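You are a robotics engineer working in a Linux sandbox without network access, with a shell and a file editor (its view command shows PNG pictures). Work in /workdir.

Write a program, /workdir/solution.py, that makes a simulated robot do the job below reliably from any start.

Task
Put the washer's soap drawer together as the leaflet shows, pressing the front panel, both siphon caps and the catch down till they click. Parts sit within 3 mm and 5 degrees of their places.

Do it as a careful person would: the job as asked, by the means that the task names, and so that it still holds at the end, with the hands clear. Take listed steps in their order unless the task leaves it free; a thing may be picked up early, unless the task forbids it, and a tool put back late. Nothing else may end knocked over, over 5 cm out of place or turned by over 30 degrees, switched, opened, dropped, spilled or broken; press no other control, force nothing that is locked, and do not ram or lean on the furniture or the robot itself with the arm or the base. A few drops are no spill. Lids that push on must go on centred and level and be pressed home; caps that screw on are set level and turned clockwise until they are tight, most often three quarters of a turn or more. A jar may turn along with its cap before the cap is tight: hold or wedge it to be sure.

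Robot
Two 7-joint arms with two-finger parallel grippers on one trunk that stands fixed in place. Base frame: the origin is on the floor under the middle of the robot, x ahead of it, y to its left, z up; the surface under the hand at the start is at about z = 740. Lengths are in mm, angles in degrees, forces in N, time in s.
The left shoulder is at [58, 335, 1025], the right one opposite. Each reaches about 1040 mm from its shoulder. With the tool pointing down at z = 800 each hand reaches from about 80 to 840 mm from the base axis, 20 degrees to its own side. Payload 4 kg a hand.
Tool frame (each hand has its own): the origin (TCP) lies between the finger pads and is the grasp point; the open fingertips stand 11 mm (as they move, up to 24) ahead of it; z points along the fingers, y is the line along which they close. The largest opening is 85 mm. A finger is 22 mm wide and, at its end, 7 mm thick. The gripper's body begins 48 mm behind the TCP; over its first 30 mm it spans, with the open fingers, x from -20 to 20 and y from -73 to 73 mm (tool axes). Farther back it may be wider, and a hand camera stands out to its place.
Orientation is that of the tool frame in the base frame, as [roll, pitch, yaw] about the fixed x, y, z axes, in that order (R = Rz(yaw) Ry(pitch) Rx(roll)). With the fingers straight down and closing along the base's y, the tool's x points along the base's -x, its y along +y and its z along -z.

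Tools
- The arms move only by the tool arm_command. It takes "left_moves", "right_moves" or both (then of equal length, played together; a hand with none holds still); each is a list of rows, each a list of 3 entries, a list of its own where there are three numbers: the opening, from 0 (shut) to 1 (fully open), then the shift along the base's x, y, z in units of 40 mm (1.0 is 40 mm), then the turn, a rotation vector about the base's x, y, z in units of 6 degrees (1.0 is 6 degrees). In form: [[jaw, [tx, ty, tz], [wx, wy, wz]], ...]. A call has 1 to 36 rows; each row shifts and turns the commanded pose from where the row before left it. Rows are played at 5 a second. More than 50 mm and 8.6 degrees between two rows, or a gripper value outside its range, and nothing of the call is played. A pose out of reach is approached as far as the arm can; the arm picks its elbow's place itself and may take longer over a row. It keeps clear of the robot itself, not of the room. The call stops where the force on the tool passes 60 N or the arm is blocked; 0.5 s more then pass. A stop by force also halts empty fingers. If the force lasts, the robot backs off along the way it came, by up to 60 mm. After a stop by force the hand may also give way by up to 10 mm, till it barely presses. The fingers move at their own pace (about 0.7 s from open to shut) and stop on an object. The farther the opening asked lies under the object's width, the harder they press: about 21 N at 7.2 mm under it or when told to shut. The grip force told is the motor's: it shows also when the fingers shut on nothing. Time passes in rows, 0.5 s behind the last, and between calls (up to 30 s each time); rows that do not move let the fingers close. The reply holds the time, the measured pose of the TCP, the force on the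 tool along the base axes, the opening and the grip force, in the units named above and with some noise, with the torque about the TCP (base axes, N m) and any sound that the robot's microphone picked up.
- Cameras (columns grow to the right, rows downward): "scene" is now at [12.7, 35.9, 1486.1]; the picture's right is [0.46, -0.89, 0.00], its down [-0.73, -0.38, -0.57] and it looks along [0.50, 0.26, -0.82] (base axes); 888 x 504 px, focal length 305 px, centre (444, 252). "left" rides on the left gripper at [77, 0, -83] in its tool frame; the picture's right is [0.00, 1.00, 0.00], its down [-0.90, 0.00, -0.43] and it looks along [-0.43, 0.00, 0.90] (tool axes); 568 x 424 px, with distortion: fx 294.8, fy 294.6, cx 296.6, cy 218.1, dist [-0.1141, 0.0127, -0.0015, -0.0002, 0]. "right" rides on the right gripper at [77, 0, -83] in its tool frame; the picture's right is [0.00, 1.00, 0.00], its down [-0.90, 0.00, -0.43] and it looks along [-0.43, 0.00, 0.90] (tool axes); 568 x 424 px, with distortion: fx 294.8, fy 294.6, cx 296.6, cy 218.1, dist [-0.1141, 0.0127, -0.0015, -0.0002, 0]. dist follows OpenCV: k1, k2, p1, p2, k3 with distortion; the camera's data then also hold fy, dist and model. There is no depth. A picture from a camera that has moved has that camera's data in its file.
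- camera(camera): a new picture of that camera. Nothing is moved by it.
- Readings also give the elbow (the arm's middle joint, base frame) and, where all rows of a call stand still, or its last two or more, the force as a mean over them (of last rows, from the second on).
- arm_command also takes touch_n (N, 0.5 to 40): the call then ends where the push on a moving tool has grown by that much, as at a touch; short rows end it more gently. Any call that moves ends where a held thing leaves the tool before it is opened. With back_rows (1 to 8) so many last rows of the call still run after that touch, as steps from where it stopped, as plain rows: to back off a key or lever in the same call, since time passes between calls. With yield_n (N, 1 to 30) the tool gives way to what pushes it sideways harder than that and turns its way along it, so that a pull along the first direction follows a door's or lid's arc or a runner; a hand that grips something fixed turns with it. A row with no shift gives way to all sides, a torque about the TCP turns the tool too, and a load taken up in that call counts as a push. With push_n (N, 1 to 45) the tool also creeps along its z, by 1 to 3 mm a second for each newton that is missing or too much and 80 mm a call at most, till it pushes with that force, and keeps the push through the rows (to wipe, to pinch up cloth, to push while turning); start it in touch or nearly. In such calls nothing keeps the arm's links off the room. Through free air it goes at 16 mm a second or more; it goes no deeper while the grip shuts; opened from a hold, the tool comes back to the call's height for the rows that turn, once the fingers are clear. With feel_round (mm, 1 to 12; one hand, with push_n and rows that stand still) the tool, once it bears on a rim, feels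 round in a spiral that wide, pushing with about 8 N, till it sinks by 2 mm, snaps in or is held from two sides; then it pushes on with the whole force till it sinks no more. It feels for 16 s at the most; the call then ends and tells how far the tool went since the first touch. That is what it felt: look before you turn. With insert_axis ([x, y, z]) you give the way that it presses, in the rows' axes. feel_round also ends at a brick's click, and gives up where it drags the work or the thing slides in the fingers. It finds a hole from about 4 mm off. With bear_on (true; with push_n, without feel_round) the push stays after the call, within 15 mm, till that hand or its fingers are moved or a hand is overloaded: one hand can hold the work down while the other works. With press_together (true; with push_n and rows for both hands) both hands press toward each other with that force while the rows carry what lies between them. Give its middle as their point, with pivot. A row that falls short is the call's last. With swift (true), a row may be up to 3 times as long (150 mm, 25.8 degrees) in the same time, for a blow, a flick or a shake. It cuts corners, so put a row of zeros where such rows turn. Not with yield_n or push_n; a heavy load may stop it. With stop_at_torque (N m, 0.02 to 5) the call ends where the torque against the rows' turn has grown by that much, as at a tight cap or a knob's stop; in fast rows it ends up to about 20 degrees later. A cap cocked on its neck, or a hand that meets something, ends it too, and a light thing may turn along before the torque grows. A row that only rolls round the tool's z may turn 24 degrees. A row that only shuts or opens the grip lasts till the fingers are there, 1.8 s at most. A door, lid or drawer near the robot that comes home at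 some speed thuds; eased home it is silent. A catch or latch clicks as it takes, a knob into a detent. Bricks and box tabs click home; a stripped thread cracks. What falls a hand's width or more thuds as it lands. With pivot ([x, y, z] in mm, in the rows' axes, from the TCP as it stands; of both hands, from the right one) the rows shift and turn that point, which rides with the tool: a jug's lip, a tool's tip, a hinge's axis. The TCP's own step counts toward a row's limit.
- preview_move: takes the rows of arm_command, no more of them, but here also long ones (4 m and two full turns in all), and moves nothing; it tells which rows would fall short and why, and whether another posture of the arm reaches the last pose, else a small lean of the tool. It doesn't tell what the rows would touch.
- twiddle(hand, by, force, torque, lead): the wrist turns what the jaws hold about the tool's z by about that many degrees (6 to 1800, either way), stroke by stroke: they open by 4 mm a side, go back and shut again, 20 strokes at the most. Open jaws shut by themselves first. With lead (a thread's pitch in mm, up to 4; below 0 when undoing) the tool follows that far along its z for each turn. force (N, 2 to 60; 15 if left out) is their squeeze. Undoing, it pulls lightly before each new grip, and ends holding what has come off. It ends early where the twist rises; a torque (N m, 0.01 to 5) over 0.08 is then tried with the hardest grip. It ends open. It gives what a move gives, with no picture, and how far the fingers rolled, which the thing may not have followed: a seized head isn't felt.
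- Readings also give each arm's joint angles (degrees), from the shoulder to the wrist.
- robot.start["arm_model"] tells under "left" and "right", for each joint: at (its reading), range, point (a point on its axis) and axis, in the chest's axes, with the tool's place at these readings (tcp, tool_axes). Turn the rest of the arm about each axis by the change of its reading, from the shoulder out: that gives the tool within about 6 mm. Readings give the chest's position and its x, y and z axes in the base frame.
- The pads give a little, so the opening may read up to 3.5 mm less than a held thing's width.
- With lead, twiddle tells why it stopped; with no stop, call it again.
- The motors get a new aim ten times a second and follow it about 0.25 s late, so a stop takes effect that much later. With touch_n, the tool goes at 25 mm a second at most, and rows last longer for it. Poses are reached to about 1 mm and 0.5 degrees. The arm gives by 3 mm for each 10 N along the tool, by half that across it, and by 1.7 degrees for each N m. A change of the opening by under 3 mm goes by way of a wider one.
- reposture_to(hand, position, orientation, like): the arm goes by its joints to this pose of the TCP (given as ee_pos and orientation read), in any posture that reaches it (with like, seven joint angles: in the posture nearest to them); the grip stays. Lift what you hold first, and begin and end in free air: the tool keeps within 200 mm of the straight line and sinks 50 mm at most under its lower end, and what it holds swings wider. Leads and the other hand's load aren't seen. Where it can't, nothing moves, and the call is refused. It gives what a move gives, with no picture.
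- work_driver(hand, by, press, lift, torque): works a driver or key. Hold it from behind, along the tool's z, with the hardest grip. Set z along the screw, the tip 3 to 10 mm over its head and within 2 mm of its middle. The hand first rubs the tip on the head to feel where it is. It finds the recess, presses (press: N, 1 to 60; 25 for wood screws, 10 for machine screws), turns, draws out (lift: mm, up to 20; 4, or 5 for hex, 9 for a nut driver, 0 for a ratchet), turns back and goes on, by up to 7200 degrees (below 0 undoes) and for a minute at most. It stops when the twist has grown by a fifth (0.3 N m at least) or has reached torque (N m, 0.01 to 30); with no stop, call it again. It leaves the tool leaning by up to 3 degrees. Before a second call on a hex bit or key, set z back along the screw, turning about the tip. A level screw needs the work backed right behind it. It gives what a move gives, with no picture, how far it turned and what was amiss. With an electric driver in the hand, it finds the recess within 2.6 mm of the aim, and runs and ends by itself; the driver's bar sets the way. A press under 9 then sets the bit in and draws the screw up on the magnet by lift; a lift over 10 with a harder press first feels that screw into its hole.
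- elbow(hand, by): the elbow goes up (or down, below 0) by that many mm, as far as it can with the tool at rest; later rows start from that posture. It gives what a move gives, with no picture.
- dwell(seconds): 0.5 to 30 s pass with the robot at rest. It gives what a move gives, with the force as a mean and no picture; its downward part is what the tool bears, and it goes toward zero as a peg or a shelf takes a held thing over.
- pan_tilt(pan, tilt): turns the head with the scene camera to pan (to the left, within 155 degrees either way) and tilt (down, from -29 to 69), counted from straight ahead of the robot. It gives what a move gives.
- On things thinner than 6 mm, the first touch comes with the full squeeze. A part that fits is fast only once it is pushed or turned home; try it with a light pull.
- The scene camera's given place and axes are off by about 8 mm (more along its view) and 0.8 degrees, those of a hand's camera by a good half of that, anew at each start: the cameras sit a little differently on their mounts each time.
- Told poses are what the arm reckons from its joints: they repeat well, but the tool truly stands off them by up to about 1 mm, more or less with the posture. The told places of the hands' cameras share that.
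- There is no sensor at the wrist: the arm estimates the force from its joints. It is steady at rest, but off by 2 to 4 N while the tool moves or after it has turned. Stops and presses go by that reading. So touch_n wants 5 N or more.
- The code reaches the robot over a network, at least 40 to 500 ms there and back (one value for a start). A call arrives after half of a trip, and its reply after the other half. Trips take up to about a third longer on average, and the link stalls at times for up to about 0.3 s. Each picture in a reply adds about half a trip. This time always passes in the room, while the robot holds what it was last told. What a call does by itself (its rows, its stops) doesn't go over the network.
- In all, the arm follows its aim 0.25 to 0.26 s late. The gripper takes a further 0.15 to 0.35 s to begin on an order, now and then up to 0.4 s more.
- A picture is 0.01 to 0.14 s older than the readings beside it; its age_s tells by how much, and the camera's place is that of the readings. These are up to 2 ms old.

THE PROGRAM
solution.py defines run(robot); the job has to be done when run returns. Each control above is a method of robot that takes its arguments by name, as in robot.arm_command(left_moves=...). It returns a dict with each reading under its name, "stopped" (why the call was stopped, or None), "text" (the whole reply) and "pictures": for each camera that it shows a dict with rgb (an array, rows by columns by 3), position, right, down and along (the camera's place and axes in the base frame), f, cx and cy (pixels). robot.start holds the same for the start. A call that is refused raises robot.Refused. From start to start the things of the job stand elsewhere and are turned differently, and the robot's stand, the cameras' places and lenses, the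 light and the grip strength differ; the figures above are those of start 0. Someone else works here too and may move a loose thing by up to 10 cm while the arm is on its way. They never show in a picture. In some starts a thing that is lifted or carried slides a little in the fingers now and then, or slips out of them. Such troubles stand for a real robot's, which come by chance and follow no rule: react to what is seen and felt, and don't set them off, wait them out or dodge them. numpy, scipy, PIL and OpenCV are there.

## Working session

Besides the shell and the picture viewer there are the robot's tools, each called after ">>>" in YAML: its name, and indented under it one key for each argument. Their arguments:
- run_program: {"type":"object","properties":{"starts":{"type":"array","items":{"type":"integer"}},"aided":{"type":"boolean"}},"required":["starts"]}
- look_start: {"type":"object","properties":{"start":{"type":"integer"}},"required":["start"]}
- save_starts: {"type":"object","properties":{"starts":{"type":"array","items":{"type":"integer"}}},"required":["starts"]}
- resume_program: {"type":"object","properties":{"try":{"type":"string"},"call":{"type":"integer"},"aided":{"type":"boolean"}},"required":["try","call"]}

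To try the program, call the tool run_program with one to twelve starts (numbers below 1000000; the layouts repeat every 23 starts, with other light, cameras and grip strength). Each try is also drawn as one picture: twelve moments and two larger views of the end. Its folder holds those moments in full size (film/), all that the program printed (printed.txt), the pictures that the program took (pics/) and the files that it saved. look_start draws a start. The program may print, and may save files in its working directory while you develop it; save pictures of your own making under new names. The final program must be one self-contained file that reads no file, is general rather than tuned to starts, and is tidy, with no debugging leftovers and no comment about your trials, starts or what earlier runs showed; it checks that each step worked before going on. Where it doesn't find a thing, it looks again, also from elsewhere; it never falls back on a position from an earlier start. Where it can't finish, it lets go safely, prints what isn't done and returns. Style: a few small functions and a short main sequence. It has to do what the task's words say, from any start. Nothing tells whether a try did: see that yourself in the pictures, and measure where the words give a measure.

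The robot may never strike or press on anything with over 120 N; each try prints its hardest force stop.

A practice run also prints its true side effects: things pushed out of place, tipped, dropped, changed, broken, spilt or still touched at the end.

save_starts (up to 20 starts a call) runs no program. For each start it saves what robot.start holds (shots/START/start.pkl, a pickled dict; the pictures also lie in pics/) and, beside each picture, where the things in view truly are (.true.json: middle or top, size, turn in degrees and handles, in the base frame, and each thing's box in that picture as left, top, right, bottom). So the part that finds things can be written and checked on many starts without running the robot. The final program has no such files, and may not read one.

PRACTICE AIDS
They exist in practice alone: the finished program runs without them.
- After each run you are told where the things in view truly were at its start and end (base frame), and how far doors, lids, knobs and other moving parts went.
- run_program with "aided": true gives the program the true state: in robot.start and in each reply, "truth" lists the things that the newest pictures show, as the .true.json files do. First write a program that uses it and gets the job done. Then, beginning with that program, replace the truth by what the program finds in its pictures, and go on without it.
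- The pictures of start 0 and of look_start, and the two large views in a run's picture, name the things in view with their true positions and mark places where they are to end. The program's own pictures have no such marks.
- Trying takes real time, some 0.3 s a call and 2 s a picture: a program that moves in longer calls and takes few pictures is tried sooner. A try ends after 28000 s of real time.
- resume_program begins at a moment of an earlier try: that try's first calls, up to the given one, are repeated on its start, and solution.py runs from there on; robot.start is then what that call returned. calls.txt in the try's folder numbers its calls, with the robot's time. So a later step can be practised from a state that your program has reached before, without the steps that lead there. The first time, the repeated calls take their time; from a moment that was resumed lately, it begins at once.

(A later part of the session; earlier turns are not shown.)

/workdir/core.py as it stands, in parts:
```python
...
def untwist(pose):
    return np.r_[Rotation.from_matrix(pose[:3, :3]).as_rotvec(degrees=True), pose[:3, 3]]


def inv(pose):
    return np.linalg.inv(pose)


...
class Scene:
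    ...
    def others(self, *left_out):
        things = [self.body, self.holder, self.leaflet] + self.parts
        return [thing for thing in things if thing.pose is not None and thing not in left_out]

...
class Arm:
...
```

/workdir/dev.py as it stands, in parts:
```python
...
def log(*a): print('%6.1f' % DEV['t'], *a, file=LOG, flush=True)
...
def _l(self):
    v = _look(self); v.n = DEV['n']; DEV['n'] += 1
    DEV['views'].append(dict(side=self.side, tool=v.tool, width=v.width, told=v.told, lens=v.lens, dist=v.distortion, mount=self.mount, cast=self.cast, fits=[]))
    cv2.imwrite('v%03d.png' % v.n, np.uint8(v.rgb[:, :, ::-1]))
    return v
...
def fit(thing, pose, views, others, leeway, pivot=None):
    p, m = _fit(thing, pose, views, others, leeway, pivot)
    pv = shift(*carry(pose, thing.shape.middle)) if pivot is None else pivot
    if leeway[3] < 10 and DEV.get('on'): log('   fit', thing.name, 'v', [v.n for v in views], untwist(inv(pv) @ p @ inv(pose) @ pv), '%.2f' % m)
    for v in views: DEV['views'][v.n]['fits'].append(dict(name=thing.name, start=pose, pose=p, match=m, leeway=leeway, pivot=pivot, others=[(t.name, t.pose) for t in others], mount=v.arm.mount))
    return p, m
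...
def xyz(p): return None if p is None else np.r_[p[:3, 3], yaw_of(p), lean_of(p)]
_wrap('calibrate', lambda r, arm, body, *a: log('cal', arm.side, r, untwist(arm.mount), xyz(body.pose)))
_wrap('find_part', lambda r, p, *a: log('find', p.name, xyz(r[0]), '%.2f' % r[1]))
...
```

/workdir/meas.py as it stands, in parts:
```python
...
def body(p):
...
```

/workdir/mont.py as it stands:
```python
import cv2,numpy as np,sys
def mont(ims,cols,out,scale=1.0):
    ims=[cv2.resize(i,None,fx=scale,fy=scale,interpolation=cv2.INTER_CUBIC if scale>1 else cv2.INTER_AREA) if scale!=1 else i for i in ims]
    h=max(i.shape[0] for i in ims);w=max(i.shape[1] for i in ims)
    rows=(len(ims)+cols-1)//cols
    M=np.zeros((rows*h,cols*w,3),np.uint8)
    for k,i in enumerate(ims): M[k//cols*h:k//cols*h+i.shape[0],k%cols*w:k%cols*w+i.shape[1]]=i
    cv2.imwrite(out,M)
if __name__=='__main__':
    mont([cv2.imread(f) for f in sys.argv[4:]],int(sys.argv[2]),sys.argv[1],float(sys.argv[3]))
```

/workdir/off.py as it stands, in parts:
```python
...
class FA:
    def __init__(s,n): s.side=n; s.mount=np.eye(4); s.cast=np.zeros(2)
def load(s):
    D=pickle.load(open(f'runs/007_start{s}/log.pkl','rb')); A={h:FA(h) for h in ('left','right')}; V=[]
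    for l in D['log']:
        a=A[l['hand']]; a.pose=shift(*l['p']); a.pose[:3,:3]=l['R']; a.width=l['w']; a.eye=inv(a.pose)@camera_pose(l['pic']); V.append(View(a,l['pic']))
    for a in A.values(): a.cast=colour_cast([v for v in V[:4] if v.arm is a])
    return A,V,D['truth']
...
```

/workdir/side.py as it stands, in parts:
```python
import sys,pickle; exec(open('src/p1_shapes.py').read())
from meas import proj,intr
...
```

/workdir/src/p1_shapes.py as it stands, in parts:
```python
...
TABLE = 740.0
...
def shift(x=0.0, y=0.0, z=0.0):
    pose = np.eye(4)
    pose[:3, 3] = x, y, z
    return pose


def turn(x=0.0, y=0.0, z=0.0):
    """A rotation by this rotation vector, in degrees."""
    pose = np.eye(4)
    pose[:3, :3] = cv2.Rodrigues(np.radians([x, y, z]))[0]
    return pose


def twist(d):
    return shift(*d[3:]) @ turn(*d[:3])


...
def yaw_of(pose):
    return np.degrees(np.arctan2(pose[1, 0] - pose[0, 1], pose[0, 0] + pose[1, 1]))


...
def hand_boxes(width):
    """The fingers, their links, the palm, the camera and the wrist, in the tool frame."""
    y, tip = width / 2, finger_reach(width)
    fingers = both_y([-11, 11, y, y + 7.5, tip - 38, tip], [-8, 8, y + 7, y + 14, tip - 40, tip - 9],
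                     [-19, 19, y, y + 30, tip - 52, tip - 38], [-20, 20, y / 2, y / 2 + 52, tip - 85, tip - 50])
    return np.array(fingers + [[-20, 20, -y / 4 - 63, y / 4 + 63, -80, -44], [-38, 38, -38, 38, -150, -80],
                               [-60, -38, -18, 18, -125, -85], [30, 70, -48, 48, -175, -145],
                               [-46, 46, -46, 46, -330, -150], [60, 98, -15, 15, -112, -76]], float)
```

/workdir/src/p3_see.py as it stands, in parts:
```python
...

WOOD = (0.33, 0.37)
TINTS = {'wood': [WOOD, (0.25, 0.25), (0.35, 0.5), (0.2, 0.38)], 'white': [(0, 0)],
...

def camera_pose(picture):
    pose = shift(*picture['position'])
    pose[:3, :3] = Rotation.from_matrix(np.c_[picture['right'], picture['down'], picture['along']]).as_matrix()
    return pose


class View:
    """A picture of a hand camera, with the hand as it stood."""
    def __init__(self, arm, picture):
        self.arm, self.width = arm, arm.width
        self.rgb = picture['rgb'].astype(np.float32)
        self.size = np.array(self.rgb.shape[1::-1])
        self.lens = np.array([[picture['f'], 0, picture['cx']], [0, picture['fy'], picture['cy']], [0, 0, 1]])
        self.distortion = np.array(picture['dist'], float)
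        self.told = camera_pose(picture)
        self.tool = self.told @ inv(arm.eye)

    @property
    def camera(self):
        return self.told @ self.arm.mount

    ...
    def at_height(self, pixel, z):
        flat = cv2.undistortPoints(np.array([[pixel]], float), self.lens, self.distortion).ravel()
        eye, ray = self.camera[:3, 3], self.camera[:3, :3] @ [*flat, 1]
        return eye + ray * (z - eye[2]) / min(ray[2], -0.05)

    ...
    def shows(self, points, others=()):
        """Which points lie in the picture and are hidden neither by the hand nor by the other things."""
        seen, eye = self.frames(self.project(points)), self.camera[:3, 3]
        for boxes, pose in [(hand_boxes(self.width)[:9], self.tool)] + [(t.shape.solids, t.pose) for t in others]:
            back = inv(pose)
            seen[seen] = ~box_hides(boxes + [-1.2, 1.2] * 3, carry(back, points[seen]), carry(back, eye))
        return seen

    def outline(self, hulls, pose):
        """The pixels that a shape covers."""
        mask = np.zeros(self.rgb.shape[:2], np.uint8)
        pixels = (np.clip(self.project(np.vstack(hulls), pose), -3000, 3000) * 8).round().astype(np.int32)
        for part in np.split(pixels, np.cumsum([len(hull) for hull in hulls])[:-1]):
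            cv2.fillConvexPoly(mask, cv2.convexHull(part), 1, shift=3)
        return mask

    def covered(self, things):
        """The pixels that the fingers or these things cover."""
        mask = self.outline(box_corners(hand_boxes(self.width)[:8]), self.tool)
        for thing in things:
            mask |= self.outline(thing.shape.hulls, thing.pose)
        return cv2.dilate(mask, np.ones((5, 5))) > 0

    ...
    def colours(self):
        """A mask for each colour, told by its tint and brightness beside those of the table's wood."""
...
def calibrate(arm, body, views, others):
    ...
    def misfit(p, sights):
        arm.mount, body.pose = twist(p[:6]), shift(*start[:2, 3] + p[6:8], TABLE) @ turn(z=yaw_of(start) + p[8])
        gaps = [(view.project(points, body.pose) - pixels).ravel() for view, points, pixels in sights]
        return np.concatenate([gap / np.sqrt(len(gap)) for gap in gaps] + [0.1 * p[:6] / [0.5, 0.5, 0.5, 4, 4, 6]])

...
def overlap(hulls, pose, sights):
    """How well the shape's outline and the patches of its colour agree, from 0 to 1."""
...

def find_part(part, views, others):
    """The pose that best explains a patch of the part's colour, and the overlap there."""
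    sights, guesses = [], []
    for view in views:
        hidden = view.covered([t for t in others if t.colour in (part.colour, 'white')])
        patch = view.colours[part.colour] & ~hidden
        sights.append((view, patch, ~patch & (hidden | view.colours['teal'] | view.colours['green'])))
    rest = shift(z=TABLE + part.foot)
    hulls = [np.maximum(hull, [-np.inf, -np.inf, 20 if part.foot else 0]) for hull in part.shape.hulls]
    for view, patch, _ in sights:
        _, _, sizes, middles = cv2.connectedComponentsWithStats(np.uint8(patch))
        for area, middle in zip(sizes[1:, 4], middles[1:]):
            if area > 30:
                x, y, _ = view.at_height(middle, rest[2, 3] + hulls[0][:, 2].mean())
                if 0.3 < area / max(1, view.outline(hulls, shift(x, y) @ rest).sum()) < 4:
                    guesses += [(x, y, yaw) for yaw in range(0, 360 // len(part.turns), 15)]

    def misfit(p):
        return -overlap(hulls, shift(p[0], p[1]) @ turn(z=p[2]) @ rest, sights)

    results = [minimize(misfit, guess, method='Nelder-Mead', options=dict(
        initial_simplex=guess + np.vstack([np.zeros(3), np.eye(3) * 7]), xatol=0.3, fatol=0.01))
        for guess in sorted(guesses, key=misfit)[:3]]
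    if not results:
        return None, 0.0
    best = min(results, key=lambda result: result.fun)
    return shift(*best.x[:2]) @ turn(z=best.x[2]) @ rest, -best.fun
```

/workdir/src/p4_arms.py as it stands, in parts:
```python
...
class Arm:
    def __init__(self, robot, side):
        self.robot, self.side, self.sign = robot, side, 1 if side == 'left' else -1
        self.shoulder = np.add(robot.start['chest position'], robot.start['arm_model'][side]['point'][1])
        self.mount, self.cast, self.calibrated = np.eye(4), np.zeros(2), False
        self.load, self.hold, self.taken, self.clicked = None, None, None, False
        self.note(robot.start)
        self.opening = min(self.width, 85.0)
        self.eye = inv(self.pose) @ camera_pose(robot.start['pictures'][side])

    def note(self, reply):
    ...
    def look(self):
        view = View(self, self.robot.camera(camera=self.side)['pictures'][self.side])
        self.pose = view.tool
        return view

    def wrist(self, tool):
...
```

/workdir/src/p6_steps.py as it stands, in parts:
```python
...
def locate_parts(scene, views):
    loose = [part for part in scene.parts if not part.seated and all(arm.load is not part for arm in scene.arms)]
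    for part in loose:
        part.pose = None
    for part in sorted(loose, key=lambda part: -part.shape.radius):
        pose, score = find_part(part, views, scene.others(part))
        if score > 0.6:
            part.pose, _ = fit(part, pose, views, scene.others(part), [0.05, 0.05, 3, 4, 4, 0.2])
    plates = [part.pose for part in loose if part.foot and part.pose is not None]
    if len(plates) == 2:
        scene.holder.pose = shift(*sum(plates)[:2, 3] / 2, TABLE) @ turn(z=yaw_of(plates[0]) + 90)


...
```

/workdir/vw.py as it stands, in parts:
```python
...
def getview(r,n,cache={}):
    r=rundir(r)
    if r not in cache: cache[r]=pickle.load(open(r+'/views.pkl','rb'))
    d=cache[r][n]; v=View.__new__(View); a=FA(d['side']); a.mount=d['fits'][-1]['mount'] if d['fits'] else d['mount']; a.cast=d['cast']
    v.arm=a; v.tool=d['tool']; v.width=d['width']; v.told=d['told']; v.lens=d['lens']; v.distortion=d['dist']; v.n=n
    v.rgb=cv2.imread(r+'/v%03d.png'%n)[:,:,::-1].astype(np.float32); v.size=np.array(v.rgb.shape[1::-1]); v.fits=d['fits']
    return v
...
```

>>> run_program:
  starts: [14,3,4]

```text
start 14: the program ran to its end; ended at 60 s after 27 calls; force stops 0; side effects: none; picture: runs/012_start14/film.png
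truly, at the start (base frame, mm): soap drawer body middle [587.0, -27.0, 771.0], turned -178.0 degrees; blue grille middle [406.0, -1.0, 753.0], turned 58.0 degrees; yellow grille middle [551.0, -227.0, 753.0], turned -49.0 degrees; tablet sieve middle [517.0, -400.0, 762.0], turned 170.0 degrees; liquid gate middle [652.0, -317.0, 781.0], turned -116.0 degrees; powder comb middle [687.0, -335.0, 781.0], turned -116.0 degrees; blue siphon cap middle [597.0, 108.0, 758.0], turned -26.0 degrees; yellow siphon cap middle [643.0, -236.0, 758.0], turned 106.0 degrees; release catch middle [442.0, 115.0, 751.0], turned -107.0 degrees; drawer front panel middle [570.0, 258.0, 773.0], turned -161.0 degrees; small pine holder middle [670.0, -326.0, 753.0], turned -26.0 degrees
truly, at the end (base frame, mm): soap drawer body middle [587.0, -27.0, 771.0], turned -178.0 degrees; blue grille middle [406.0, -1.0, 753.0], turned 58.0 degrees; yellow grille middle [551.0, -227.0, 753.0], turned -49.0 degrees; tablet sieve middle [517.0, -400.0, 762.0], turned 170.0 degrees; liquid gate middle [652.0, -317.0, 781.0], turned -116.0 degrees; powder comb middle [687.0, -335.0, 781.0], turned -116.0 degrees; blue siphon cap middle [597.0, 108.0, 758.0], turned -26.0 degrees; yellow siphon cap middle [643.0, -236.0, 758.0], turned 106.0 degrees; release catch middle [442.0, 115.0, 751.0], turned -107.0 degrees; drawer front panel middle [570.0, 258.0, 773.0], turned -161.0 degrees; small pine holder middle [670.0, -326.0, 753.0], turned -26.0 degrees
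rt, arm, width, hold)
    ~~~~~~~^^^^^^^^^^^^^^^^^^^^^^^^^^^^^^^
  File "solution.py", line 1019, in pick_up
    r = _pick(scene, part, arm, width, hold); log('  held', arm.width, untwist(inv(hold) @ arm.hold) if arm.load else None); return r
  File "solution.py", line 883, in pick_up
    raise Trouble(f'the {part.name} is not where it was')
<run_path>.Trouble: the front panel is not where it was

start 3: the program ran to its end; ended at 153 s after 82 calls; force stops 0; side effects: cajetin panel is still touched; picture: runs/012_start3/film.png
truly, at the start (base frame, mm): soap drawer body middle [627.0, 33.0, 771.0], turned 96.0 degrees; blue grille middle [517.0, 193.0, 753.0], turned -83.0 degrees; yellow grille middle [445.0, -37.0, 753.0], turned 68.0 degrees; tablet sieve middle [524.0, -289.0, 762.0], turned -106.0 degrees; liquid gate middle [627.0, -221.0, 781.0], turned -102.0 degrees; powder comb middle [667.0, -229.0, 781.0], turned -102.0 degrees; blue siphon cap middle [719.0, 246.0, 758.0], turned -70.0 degrees; yellow siphon cap middle [582.0, -115.0, 758.0], turned 155.0 degrees; release catch middle [404.0, 280.0, 751.0], turned -103.0 degrees; drawer front panel middle [542.0, 368.0, 773.0], turned 27.0 degrees; small pine holder middle [647.0, -225.0, 753.0], turned -12.0 degrees
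truly, at the end (base frame, mm): soap drawer body middle [614.0, 37.0, 771.0], turned 96.0 degrees; blue grille middle [517.0, 193.0, 753.0], turned -83.0 degrees; yellow grille middle [445.0, -37.0, 753.0], turned 68.0 degrees; tablet sieve middle [524.0, -289.0, 762.0], turned -106.0 degrees; liquid gate middle [627.0, -221.0, 781.0], turned -102.0 degrees; powder comb middle [667.0, -229.0, 781.0], turned -102.0 degrees; blue siphon cap middle [719.0, 246.0, 758.0], turned -70.0 degrees; yellow siphon cap middle [582.0, -115.0, 758.0], turned 155.0 degrees; release catch middle [404.0, 280.0, 751.0], turned -103.0 degrees; drawer front panel middle [720.0, 47.0, 831.0], turned 96.0 degrees; leaflet middle [875.0, 102.0, 873.0], turned -87.0 degrees; small pine holder middle [647.0, -225.0, 753.0], turned -12.0 degrees
e "solution.py", line 1022, in run
    try: _run(robot)
         ~~~~^^^^^^^
  File "solution.py", line 965, in run
    insert(scene, arm, goal)
    ~~~~~~^^^^^^^^^^^^^^^^^^
  File "solution.py", line 948, in insert
    home = lower(scene, arm, seat)
  File "solution.py", line 926, in lower
    raise Trouble(f'the {arm.load.name} does not go in')
<run_path>.Trouble: the front panel does not go in

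start 4: the program ran to its end; ended at 343 s after 208 calls; force stops 0; side effects: cajetin comb is still touched; picture: runs/012_start4/film.png
truly, at the start (base frame, mm): soap drawer body middle [605.0, 168.0, 771.0], turned 180.0 degrees; blue grille middle [465.0, 111.0, 753.0], turned -4.0 degrees; yellow grille middle [713.0, -226.0, 753.0], turned 68.0 degrees; tablet sieve middle [550.0, -182.0, 762.0], turned -98.0 degrees; liquid gate middle [578.0, -75.0, 781.0], turned -115.0 degrees; powder comb middle [615.0, -92.0, 781.0], turned -115.0 degrees; blue siphon cap middle [654.0, 312.0, 758.0], turned -104.0 degrees; yellow siphon cap middle [755.0, -14.0, 758.0], turned -168.0 degrees; release catch middle [471.0, 237.0, 751.0], turned -125.0 degrees; drawer front panel middle [657.0, 409.0, 773.0], turned 3.0 degrees; small pine holder middle [596.0, -83.0, 753.0], turned -25.0 degrees
truly, at the end (base frame, mm): soap drawer body middle [605.0, 161.0, 771.0], turned 179.0 degrees; blue grille middle [606.0, 199.0, 801.0], turned -1.0 degrees; yellow grille middle [549.0, 112.0, 801.0], turned 179.0 degrees; tablet sieve middle [550.0, -182.0, 762.0], turned -98.0 degrees; liquid gate middle [578.0, -75.0, 781.0], turned -115.0 degrees; powder comb middle [659.0, 95.0, 833.0], turned 179.0 degrees; release catch middle [471.0, 237.0, 751.0], turned -125.0 degrees; drawer front panel middle [607.0, 266.0, 774.0], turned 179.0 degrees; small pine holder middle [596.0, -83.0, 753.0], turned -25.0 degrees; leaflet middle [963.0, 163.0, 873.0], turned -93.0 degrees
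e "solution.py", line 1022, in run
    try: _run(robot)
         ~~~~^^^^^^^
  File "solution.py", line 965, in run
    insert(scene, arm, goal)
    ~~~~~~^^^^^^^^^^^^^^^^^^
  File "solution.py", line 948, in insert
    home = lower(scene, arm, seat)
  File "solution.py", line 926, in lower
    raise Trouble(f'the {arm.load.name} does not go in')
<run_path>.Trouble: the powder comb does not go in
```

```bash
cd /workdir; grep -v "^ \+\(File\|~\|r =\|try\)" runs/012_start14/log.txt | cut -c1-150| head -16; echo; sed -n '/PICK/,$p' runs/012_start3/log.txt | cut -c1-130 | head -48
```

```text
  12.5 find body [ 594.6  -29.8  739.4 -177.8    0.5] 0.93
  12.5 leaflet [759.5 -75.9 740.  -86.4   0. ]
  33.0 cal right True [-0.2  0.4 -0.3  3.1  1.7  3.9] [ 586.5  -25.5  740.  -177.7    0. ]
  53.0 cal left True [ 0.4  0.5  0.1  1.1 -2.9 -6. ] [ 586.   -25.6  740.  -177.7    0. ]
  53.0 leaflet [754.8 -68.  740.  -87.5   0. ]
  53.0 find front panel [329.8   4.7 740.  -90.    0. ] 0.84
  53.0 find blue grille [405.4   0.3 740.   58.5   0. ] 0.93
  53.0 find tablet sieve [ 516.8 -397.9  740.    -8.7    0. ] 0.95
  53.0 find yellow grille [ 550.6 -226.2  740.   132.4    0. ] 0.86
  53.0 find powder comb [ 687.9 -333.7  746.    64.4    0. ] 0.91
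  53.0 find liquid gate [ 652.3 -316.   746.    63.7    0. ] 0.90
  53.0 find release catch [441.6 117.9 740.   72.3   0. ] 0.83
  53.0 find yellow siphon cap [ 643.1 -234.9  740.    19.6    0. ] 0.91
  53.0 find blue siphon cap [596.1 108.8 740.    5.3   0. ] 0.88
  53.0 PICK front panel left 20.6 tilt 0 [334.2   1.3 740.  -90.2   0. ]
  60.1    fit front panel v [10] [-0.  -0.   5.1 -6.2  0.6 -0. ] 0.17

  51.1 PICK front panel left 20.6 tilt 8 [541.9 367.  740.   27.    0. ]
  58.6    fit front panel v [10] [ 0.  -0.  -0.1  0.4  0.4  0.1] 0.73
  64.7    fit front panel v [11] [-0.   0.2 -0.2 -1.2 -0.  -0.8] 0.62
  64.7    fit front panel v [11] [-0.  -1.2 -0.1 -0.9  0.  -2.1] 0.75
  64.7   held 20.8 [ 0.1  0.8 -0.  -2.2  1.   3.8]
  69.0    fit front panel v [12] [-0.   0.1 -0.   0.5  0.1 -0.1] 0.82
  69.0    fit front panel v [12] [-0.  -0.1 -0.  -0.   0.  -0.2] 0.82
  69.0    fit drawer body v [12] [ 0.1 -0.  -0.  -0.  -0.1 -0.7] 0.83
  70.8    fit front panel v [13] [-0.   0.  -0.   0.5  0.1 -0.2] 0.84
  70.8    fit front panel v [13] [-0.  -0.3 -0.  -0.1  0.  -0.3] 0.83
  70.8    fit drawer body v [13] [ 0.1  0.  -0.  -0.1 -0.2 -0.5] 0.81
  72.0    fit front panel v [14] [-0.   0.  -0.   0.5  0.1 -0.2] 0.84
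  72.0    fit front panel v [14] [-0.  -0.5  0.  -0.1  0.  -0.5] 0.87
  72.0    fit drawer body v [14] [ 0.1  0.  -0.  -0.1 -0.2 -0.6] 0.80
  73.3    fit front panel v [15] [-0.   0.1 -0.   0.5  0.1 -0.2] 0.85
  73.3    fit front panel v [15] [-0.  -0.2 -0.  -0.1  0.  -0.3] 0.84
  73.3    fit drawer body v [15] [ 0.1  0.   0.   0.3  0.1 -0.8] 0.80
  73.3    above [ -0.    0.1   0.2  -7.3   0.9 -59. ] F [ 0.6  0.8 -1.9] w 20.8
  83.3    > left stopped in row 33 (left hand): TOUCH | 
  83.3    down [ 0.   0.3  0.2 -1.3 -1.3 -9.8] F [-2.9  1.1  1.2] w 20.8
  86.2    fit front panel v [16] [-0.  -0.1  0.1  0.5  0.  -0.2] 0.87
  86.2    fit front panel v [16] [-0.  -0.5  0.  -0.1  0.  -0.4] 0.90
  86.2    fit drawer body v [16] [ 0.1  0.  -0.3 -2.7  1.5 -0.6] 0.80
  87.4    fit front panel v [17] [-0.  -0.2  0.1  0.5  0.1 -0.2] 0.88
  87.4    fit front panel v [17] [-0.  -0.5  0.  -0.1  0.  -0.5] 0.88
  87.4    fit drawer body v [17] [ 0.1  0.  -0.  -0.2 -0.4 -0.7] 0.80
  88.8    fit front panel v [18] [-0.  -0.2  0.1  0.5  0.1 -0.2] 0.87
  88.8    fit front panel v [18] [-0.  -0.5  0.  -0.1  0.  -0.4] 0.87
  88.8    fit drawer body v [18] [ 0.1  0.   0.   0.1  0.3 -0.5] 0.80
  88.8    above [ -0.2  -0.   -0.1  -6.6   0.1 -58.7] F [-1.6 -1.7 -1.5] w 20.8
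  98.7    > left stopped in row 32 (left hand): TOUCH | 
  98.7    down [-0.1  0.1 -0.1 -1.2 -1.9 -9.5] F [-0.2  0.9  2. ] w 20.8
 101.6    fit front panel v [19] [-0.  -0.2  0.   0.5  0.  -0.2] 0.88
 101.6    fit front panel v [19] [-0.  -0.5 -0.  -0.1  0.  -0.5] 0.88
 101.6    fit drawer body v [19] [ 0.1  0.1  0.1 -1.6 -0.1 -0.7] 0.78
 102.8    fit front panel v [20] [-0.  -0.1  0.   0.5  0.1 -0.2] 0.87
 102.8    fit front panel v [20] [-0.  -0.5 -0.  -0.1  0.  -0.4] 0.88
 102.8    fit drawer body v [20] [ 0.1  0.  -0.  -0.1 -0.3 -0.6] 0.79
 104.2    fit front panel v [21] [-0.  -0.2  0.   0.5  0.1 -0.2] 0.86
 104.2    fit front panel v [21] [-0.  -0.5 -0.  -0.1  0.  -0.5] 0.88
 104.2    fit drawer body v [21] [ 0.1  0.   0.   0.   0.1 -0.5] 0.80
 104.2    above [  0.2  -0.4  -0.2  -7.7   0.1 -58.7] F [2.4 2.3 0.7] w 20.8
 113.9    > left stopped in row 31 (left hand): TOUCH | 
 113.9    down [-0.2  0.1  0.3 -0.5 -1.5 -9.8] F [1.6 0.7 2. ] w 20.8
 116.9    fit front panel v [22] [-0.  -0.2  0.   0.5  0.  -0.1] 0.87
 116.9    fit front panel v [22] [-0.  -0.4 -0.  -0.1  0.  -0.4] 0.88
 116.9    fit drawer body v [22] [ 0.1  0.  -0.2 -2.7  0.9 -0.4] 0.80
 118.1    fit front panel v [23] [-0.  -0.2  0.   0.5  0.  -0.2] 0.87
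```

```bash
cd /workdir; cat > lg.sh <<'E'
#!/bin/bash
# compact log: lg.sh RUN [pattern]
grep -v "^ \+\(File\|~\|r =\|try\|\^\)" runs/$1/log.txt | cut -c1-${W:-135}
E
chmod +x lg.sh; ./lg.sh 012_start4 | sed -n '/PICK/,$p' | grep -v " fit " | head -70; ./lg.sh 012_start4 | sed -n '/PICK front/,/PICK yellow s/p' | grep "fit drawer"|tail -4;  ./lg.sh 012_start4 | sed -n '/PICK front/,/PICK yellow s/p' | tail -2; python3 vw.py 012_start3 1.5 2 - 11 15
```

```text
  54.7 PICK front panel left 20.6 tilt 8 [657.5 407.6 740.    3.    0. ]
  69.5   held 20.7 [ 1.  -0.8 -0.   0.5  1.7  0.7]
  80.3    above [  0.4  -0.3   0.2  -9.9   1.5 -58. ] F [ 5.9 -3.7  7.3] w 20.7
  90.1    > left stopped in row 33 (left hand): TOUCH | 
  90.1    down [ 0.  -0.1 -0.1 -1.1 -0.4 -7. ] F [-0.1 -0.3  2. ] w 20.7
  95.6    above [  0.    0.1   0.4  -8.8   1.9 -58.6] F [-1.5  0.6 -0.6] w 20.7
 105.7    > left stopped in row 33 (left hand): TOUCH | 
 105.7    down [-0.1 -0.  -0.1 -1.1 -0.4 -6.7] F [-0.5  0.1  2.1] w 20.7
 111.2    above [  0.5   0.1   0.3  -9.3   0.7 -58.2] F [ 0.   1.3 -1.8] w 20.7
 121.3    > left stopped in row 34 (left hand): TOUCH | 
 121.3    down [ 0.1 -0.1 -0.1 -1.3  0.  -6.3] F [ 0.1 -0.6  0.1] w 20.7
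 126.8    above [ -0.   -0.1   0.3  -9.2   0.3 -58.1] F [-0.1 -0.9 -1.6] w 20.7
 137.1    > left stopped in row 35 (left hand): TOUCH | 
 137.1    down [ 0.1  0.2  0.2 -0.8 -0.4 -2.8] F [-1.1 -0.4  1. ] w 20.7
 139.8    > left stopped in row 11 (left hand): TOUCH | heard: snap
 139.8    press 16 [ 0.2  0.   0.2 -0.8 -0.1 -2.6] F [-0.9  0.6  1.9] w 20.7
 143.0 PICK yellow siphon cap left 20.6 tilt 16 [754.5 -15.  740.   21.1   0. ]
 155.3   held 20.7 [-0.5 -0.2  0.2  0.3  0.6  0.3]
 163.1    above [ -0.1  -0.   -0.3   8.9   0.  -31.6] F [ 0.  -2.1 -0.4] w 20.7
 170.4    > left stopped in row 21 (left hand): TOUCH | 
 170.4    down [-0.1  0.   0.1  0.2  0.2 -1.2] F [-0.5  1.3  1.8] w 20.7
 173.5    > left stopped in row 12 (left hand): TOUCH | heard: snap
 173.5    press 16 [-0.1  0.3  0.1  0.3  0.6  0.1] F [ 0.5  0.8 -1.1] w 20.7
 176.6 PICK blue siphon cap left 20.6 tilt 0 [653.9 310.5 740.    0.3   0. ]
 188.2   held 20.7 [ 0.2  0.1 -0.1  0.6  0.9 -0.2]
 196.8    above [  0.    0.1  -0.   -0.6  -0.2 -33.5] F [-1.5  2.3 -1.1] w 20.7
 204.4    > left stopped in row 21 (left hand): TOUCH | 
 204.4    down [ 0.  -0.2 -0.   0.3 -0.9 -0.9] F [-0.4  0.4  0.2] w 20.7
 207.5    > left stopped in row 12 (left hand): TOUCH | heard: snap
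 207.5    press 16 [-0.1 -0.2 -0.1  0.7 -1.   0.2] F [-0.4  1.   1.4] w 20.7
 210.6 PICK yellow grille right 6 tilt 0 [ 713.2 -227.7  740.1   68.     0. ]
 225.7   held 6.0 [-0.5 -0.   0.1  0.8  0.2  1.2]
 234.7    above [  0.1   0.2  -0.3   0.    0.5 -10.4] F [-0.2 -0.3  2.2] w 6.0
 239.3    down [-0.2 -0.3 -0.1  0.8 -0.8  0.1] F [-1.9 -0.3  5.2] w 6.0
 242.9 PICK blue grille left 6 tilt 0 [465.  109.5 740.  175.6   0. ]
 258.4   held 6.0 [-0.3  0.5 -0.  -0.6 -0.6  0.2]
 265.3    above [  0.4   0.1   0.2   1.    0.3 -10.7] F [1.  1.2 0.4] w 6.0
 269.8    down [ 0.  -0.3  0.  -0.8 -0.5 -0.8] F [-1.2  1.4  5.7] w 6.0
 273.3 PICK powder comb left 25 tilt 0 [615.3 -92.2 746.   65.    0. ]
 282.7   held 26.1 [0.7 0.3 0.1 0.4 0.7 1.2]
 290.2    above [ -0.1  -0.   -0.4   1.    0.1 -55.6] F [ 1.4 -1.3  1.6] w 26.1
 292.6    > left stopped in row 8 (left hand): TOUCH | 
 292.6    down [ -0.   -0.2  -0.1  -0.9  -1.7 -51.5] F [-0.4  1.3  2. ] w 26.1
 296.2    above [ -0.3   0.1   0.4   2.2  -0.7 -55.4] F [-0.2  1.3  0. ] w 26.1
 298.9    > left stopped in row 9 (left hand): TOUCH | 
 298.9    down [ -0.1   0.1  -0.1   0.8  -1.5 -53.2] F [ 0.9 -0.5  1.3] w 26.1
 302.3    above [ -0.1   0.1  -0.2   2.1  -0.5 -56.3] F [ 0.2 -1.3 -0.1] w 26.1
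 312.5    > left stopped in row 34 (left hand): TOUCH | 
 312.5    down [ 0.1  0.   0.2 -1.4 -0.8 -3.6] F [-1.  -1.6  0.5] w 26.1
 317.9    above [  0.3  -0.   -0.4   1.8  -0.2 -56.2] F [-1.  -2.5 -0.6] w 26.1
 320.6    > left stopped in row 9 (left hand): TOUCH | 
 320.6    down [  0.1   0.    0.    0.4  -1.3 -53.5] F [0.7 0.5 1.7] w 26.1
 324.1    above [ -0.3   0.    0.1   1.9  -0.4 -55.9] F [ 0.4  1.  -0.7] w 26.1
 326.5    > left stopped in row 8 (left hand): TOUCH | 
 326.5    down [ -0.1  -0.   -0.1   0.9  -1.  -53.2] F [-0.2 -0.3 -1. ] w 26.1
 329.9    above [  0.2  -0.1   0.    3.3   0.2 -56.5] F [ 1.3 -0.7 -0.4] w 26.1
 340.1    > left stopped in row 34 (left hand): TOUCH | 
 340.1    down [-0.2 -0.   0.1  1.  -1.4 -3.5] F [0.8 0.7 1.3] w 26.1
 343.1 Traceback (most recent call last):
    insert(scene, arm, goal)
    home = lower(scene, arm, seat)
    raise Trouble(f'the {arm.load.name} does not go in')
<run_path>.Trouble: the powder comb does not go in

 343.1 END cpu 21
 124.3    fit drawer body v [22] [-0.1  0.1 -0.1 -0.5 -0.8 -0.4] 0.82
 125.5    fit drawer body v [23] [-0.1  0.1  0.   0.1  0.2 -0.5] 0.80
 126.8    fit drawer body v [24] [-0.1  0.1 -0.  -0.2  0.1 -0.3] 0.81
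 143.0    fit drawer body v [25] [-0.1  0.  -0.2 -0.1  0.6 -0. ] 0.82
 143.0    fit front panel v [25] [ 0.5 -1.3 -0.  -1.2  0.8  5.4] 0.82
 143.0 PICK yellow siphon cap left 20.6 tilt 16 [754.5 -15.  740.   21.1   0. ]
```

View /workdir/v/a.png

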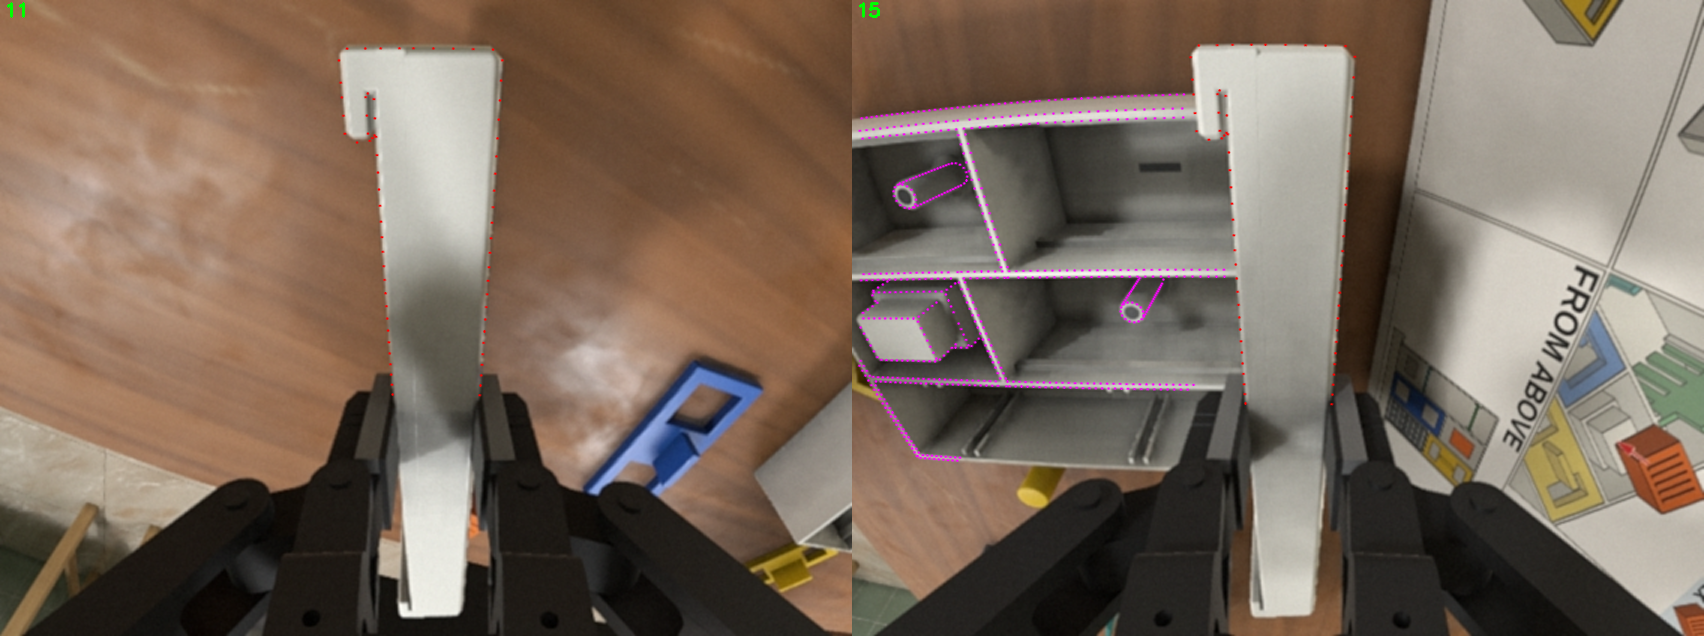

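```bash
cd /workdir; python3 - <<'E'
from off import *
V=pickle.load(open('runs/011_start14/views.pkl','rb'))
st=pickle.load(open('shots/14/start.pkl','rb'))
class R: start=st
A={s:Arm(R,s) for s in ('left','right')}
for i,v in enumerate(V[:34]): print(i,v['side'][0],untwist(inv(v['tool'])@v['told']@inv(A[v['side']].eye)), v['tool'][:3,3].round())
E
sed -n 30,50p runs/012_start4/calls.txt | cut -c1-200; ls runs/012_start4/pics | head -5
```

```text
0 l [ 0.06 -0.09  0.02  0.03 -0.04 -0.01] [ 470.  250. 1090.]
1 l [ 0.03 -0.02  0.01  0.05  0.02  0.19] [ 689.  239. 1080.]
2 r [-0.08  0.03 -0.01  0.32  0.11 -0.06] [ 469. -250. 1090.]
3 r [-0.06 -0.03 -0.04  0.06 -0.12  0.14] [ 690. -240. 1080.]
4 r [ 0.09 -0.03  0.03 -1.43 -1.93 -0.42] [588.  12. 937.]
5 r [ 0.17  0.03 -0.02  0.25 -3.56  0.15] [553. -30. 938.]
6 r [ 0.05  0.15 -0.04  1.78 -2.43  0.5 ] [574. -65. 937.]
7 l [ 0.06  0.05  0.02  1.82 -1.44 -0.32] [585. -26. 944.]
8 l [ 0.25  0.03  0.06 -0.12 -3.01 -0.04] [545. -26. 938.]
9 l [ 0.2  -0.12 -0.05 -1.57 -1.75 -0.47] [579.  15. 938.]
10 l [ 0.14  0.07  0.03  0.38 -2.7  -0.15] [551. 255. 848.]
11 l [ 0.13  0.08  0.04  0.43 -2.99  0.14] [557. 258. 813.]
12 l [ 0.19  0.06 -0.05  0.3  -2.67 -0.09] [557. 258. 848.]
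13 l [ 0.18 -0.03  0.05 -0.   -3.43  0.17] [569.  79. 902.]
14 l [ 0.13  0.    0.02 -0.09 -2.91 -0.22] [570.  79. 875.]
15 l [ 0.22  0.05  0.01 -0.33 -2.82  0.15] [570.  79. 874.]
16 l [ 0.21 -0.02  0.02 -0.11 -2.99  0.48] [570.  79. 871.]
17 l [ 0.19  0.02 -0.   -0.13 -2.9  -0.2 ] [570.  78. 818.]
18 l [ 0.19  0.02  0.01 -0.14 -2.82 -0.21] [570.  78. 818.]
19 l [ 0.19  0.04  0.02 -0.2  -3.12  0.13] [570.  78. 868.]
20 r [ 0.13 -0.06  0.   -1.13 -2.33 -0.29] [ 644. -234.  839.]
21 r [ 0.09 -0.03  0.01 -1.29 -2.48  0.02] [ 643. -234.  783.]
22 r [ 0.08 -0.02  0.03 -1.3  -2.63 -0.46] [ 643. -234.  817.]
23 r [ 0.08  0.03 -0.05  0.09 -3.49  0.18] [534. -79. 874.]
24 r [ 0.1   0.08  0.03  0.46 -3.07 -0.  ] [531. -80. 829.]
25 r [ 0.14  0.05 -0.06  0.2  -3.39 -0.1 ] [531. -80. 826.]
26 r [ 0.17  0.06  0.03  0.15 -3.29  0.01] [531. -80. 824.]
27 r [ 0.13  0.07 -0.06 -0.04 -3.3   0.08] [531. -80. 792.]
28 r [ 0.1   0.1  -0.    0.3  -3.13  0.03] [531. -80. 791.]
29 r [ 0.11  0.   -0.01  0.12 -3.54  0.23] [530. -80. 840.]
30 l [ 0.18 -0.05  0.05 -1.68 -1.48 -0.23] [596. 111. 854.]
31 l [ 0.08 -0.07  0.05 -1.62 -1.4  -0.8 ] [596. 112. 785.]
32 l [ 0.09 -0.06  0.04 -1.47 -1.58 -0.27] [596. 113. 820.]
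33 l [ 0.17  0.02  0.01  0.15 -2.84 -0.2 ] [580.  11. 875.]
30 67.9 s arm_command
31 69.5 s arm_command
32 69.5 s camera
33 75.9 s arm_command
34 76.0 s camera
35 77.8 s arm_command
36 77.8 s camera
37 79.0 s arm_command
38 79.1 s camera
39 80.3 s arm_command
40 80.4 s camera
41 83.0 s arm_command
42 90.1 s arm_command
43 93.0 s arm_command
44 93.1 s camera
45 94.3 s arm_command
46 94.4 s camera
47 95.6 s arm_command
48 95.7 s camera
49 98.5 s arm_command
50 105.7 s arm_command
000_left.json
000_left.png
000_right.json
000_right.png
000_scene.json
```

```bash
cd /workdir; python3 vw.py 012_start14 1.0 2 - 0 1 2 3
```

```text
(no output)
```

View /workdir/v/a.png

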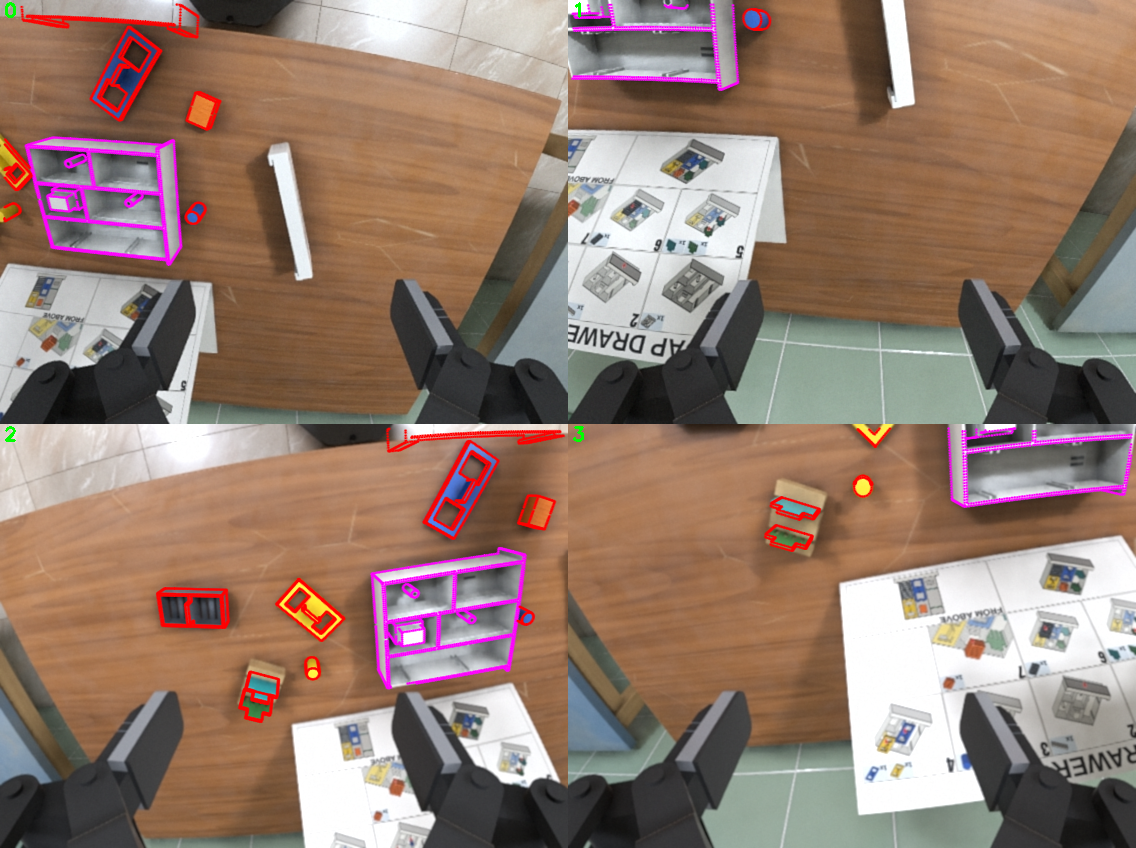

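```bash
cd /workdir; python3 - <<'E'
def sub(f,a,b,n=1):
    s=open(f).read(); assert s.count(a)>=1,(f,a); open(f,'w').write(s.replace(a,b))
f='src/p3_see.py'
sub(f,"""def camera_pose(picture):
    pose = shift(*picture['position'])
    pose[:3, :3] = Rotation.from_matrix(np.c_[picture['right'], picture['down'], picture['along']]).as_matrix()
    return pose


""","")
sub(f,"self.arm, self.width = arm, arm.width\n","self.arm, self.tool, self.width = arm, arm.pose, arm.width\n")
sub(f,"""        self.told = camera_pose(picture)
        self.tool = self.told @ inv(arm.eye)
""","")
sub(f,"return self.told @ self.arm.mount","return self.tool @ self.arm.mount")
sub(f,"hand_boxes(self.width)[:9]","hand_boxes(self.width)[:8]")
sub(f,"arm.mount, body.pose = twist(p[:6]), shift(*start[:2, 3] + p[6:8], TABLE) @ turn(z=yaw_of(start) + p[8])","arm.mount = CAMERA @ twist(p[:6])\n        body.pose = shift(*start[:2, 3] + p[6:8], TABLE) @ turn(z=yaw_of(start) + p[8])")
sub(f,"WOOD = (0.33, 0.37)","CAMERA = shift(77, 0, -83) @ turn(y=-25.5) @ turn(z=90)\nWOOD = (0.33, 0.37)")
s=open(f).read(); i=s.index("def find_part(")
open(f,'w').write(s[:i]+'''def find_part(part, views, others):
    """The pose that best explains a patch of the part's colour and its edges, and a score from 0 to 1."""
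    sights, guesses = [], []
    for view in views:
        hidden = view.covered([t for t in others if t.colour in (part.colour, 'white')])
        patch = view.colours[part.colour] & ~hidden
        sights.append((view, patch, ~patch & (hidden | view.colours['teal'] | view.colours['green'])))
    rest = shift(z=TABLE + part.foot)
    hulls = [np.maximum(hull, [-np.inf, -np.inf, 20 if part.foot else 0]) for hull in part.shape.hulls]

    def pose_of(p):
        return shift(p[0], p[1]) @ turn(z=p[2]) @ rest

    def misfit(p):
        return -overlap(hulls, pose_of(p), sights)

    def refined(guess):
        result = minimize(misfit, guess, method='Nelder-Mead', options=dict(
            initial_simplex=guess + np.vstack([np.zeros(3), np.eye(3) * 7]), xatol=0.3, fatol=0.01))
        fits = [fit(part, pose_of(result.x + (0, 0, yaw)), views, others, [0.05, 0.05, 3, 5, 5, 0.2]) for yaw in (0, 180)]
        pose, match = max(fits, key=lambda f: f[1])
        return pose, -result.fun * match

    for view, patch, _ in sights:
        _, _, sizes, middles = cv2.connectedComponentsWithStats(np.uint8(patch))
        for area, middle in zip(sizes[1:, 4], middles[1:]):
            if area > 30:
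                x, y, _ = view.at_height(middle, rest[2, 3] + hulls[0][:, 2].mean())
                if 0.3 < area / max(1, view.outline(hulls, shift(x, y) @ rest).sum()) < 4:
                    guesses.append(min([(x, y, yaw) for yaw in range(0, 360 // len(part.turns), 15)], key=misfit))
    return max(map(refined, sorted(guesses, key=misfit)[:4]), key=lambda f: f[1], default=(None, 0.0))
''')
f='src/p1_shapes.py'
sub(f,"[-20, 20, y / 2, y / 2 + 52,","[-20, 20, 0.85 * y, y / 2 + 52,")
f='src/p4_arms.py'
sub(f,"        self.eye = inv(self.pose) @ camera_pose(robot.start['pictures'][side])\n","")
sub(f,"""        view = View(self, self.robot.camera(camera=self.side)['pictures'][self.side])
        self.pose = view.tool
        return view
""","""        return View(self, self.robot.camera(camera=self.side)['pictures'][self.side])
""")
sub(f,"self.calibrated = np.eye(4),","self.calibrated = CAMERA,")
sub('off.py'," a.eye=inv(a.pose)@camera_pose(l['pic']);","")
sub('off.py',"s.mount=np.eye(4)","s.mount=CAMERA")
sub('dev.py',"told=v.told, ","")
sub('dev.py',"untwist(arm.mount)","untwist(inv(CAMERA) @ arm.mount)")
sub('vw.py',"v.told=d['told']; ","")
f='src/p6_steps.py'
sub(f,"""        if score > 0.6:
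            part.pose, _ = fit(part, pose, views, scene.others(part), [0.05, 0.05, 3, 4, 4, 0.2])
""","""        if score > 0.4:
            part.pose = pose
""")
E
cat t2.py; python3 -c "
from off import *
print(untwist(CAMERA),CAMERA)"
```

```text
from off import *
import sys
TN={'front panel':'drawer front panel','drawer body':'soap drawer body'}
def err(p,t,sym=360):
    q=tpose(t); return np.r_[p[:3,3]-q[:3,3],(yaw_of(p)-t['yaw']+sym/2)%sym-sym/2]
for s in map(int,sys.argv[1:]):
    A,V,T=load(s); body,parts,holder,leaf=make_things(); t0=time.time()
    body.pose,m=find_body(body,V[:2]); print(s,'body',err(body.pose,T['soap drawer body']),round(m,2),'t',round(time.time()-t0,1))
    for a in A.values():
        ok=calibrate(a,body,[v for v in V if v.arm is a],[])
        print('   ',a.side,ok,untwist(a.mount),err(body.pose,T['soap drawer body']),'t',round(time.time()-t0,1))
    leaf.pose=find_leaflet(V[:4],[body]); print('    leaflet',leaf.pose[:2,3],round(yaw_of(leaf.pose)),carry(leaf.pose,[0,96,0])[:2],T.get('leaflet',{}).get('centre'),T.get('leaflet',{}).get('yaw'),'t',round(time.time()-t0,1))
    known=[body,leaf]; o=''
    for p in sorted(parts,key=lambda p:-p.shape.radius):
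        p.pose,sc=find_part(p,V[:4],known)
        if p.pose is None: o+=f' {p.name} NONE'; continue
        known.append(p); n=TN.get(p.name,p.name)
        e=err(p.pose,T[n],360/len(p.turns))[[0,1,3]] if n in T else np.zeros(3)
        if 'cap' in n: e[2]=0
        o+=f' {p.name[:2]+p.name[-3:]} {sc:.2f}'+(str(e.round(0)) if abs(e).max()>3 else '')
    print('   ',o,'t',round(time.time()-t0,1))
[-20.   -20.    88.38  77.     0.   -83.  ] [[  0.    -0.9   -0.43  77.  ]
 [  1.     0.     0.     0.  ]
 [  0.    -0.43   0.9  -83.  ]
 [  0.     0.     0.     1.  ]]
```

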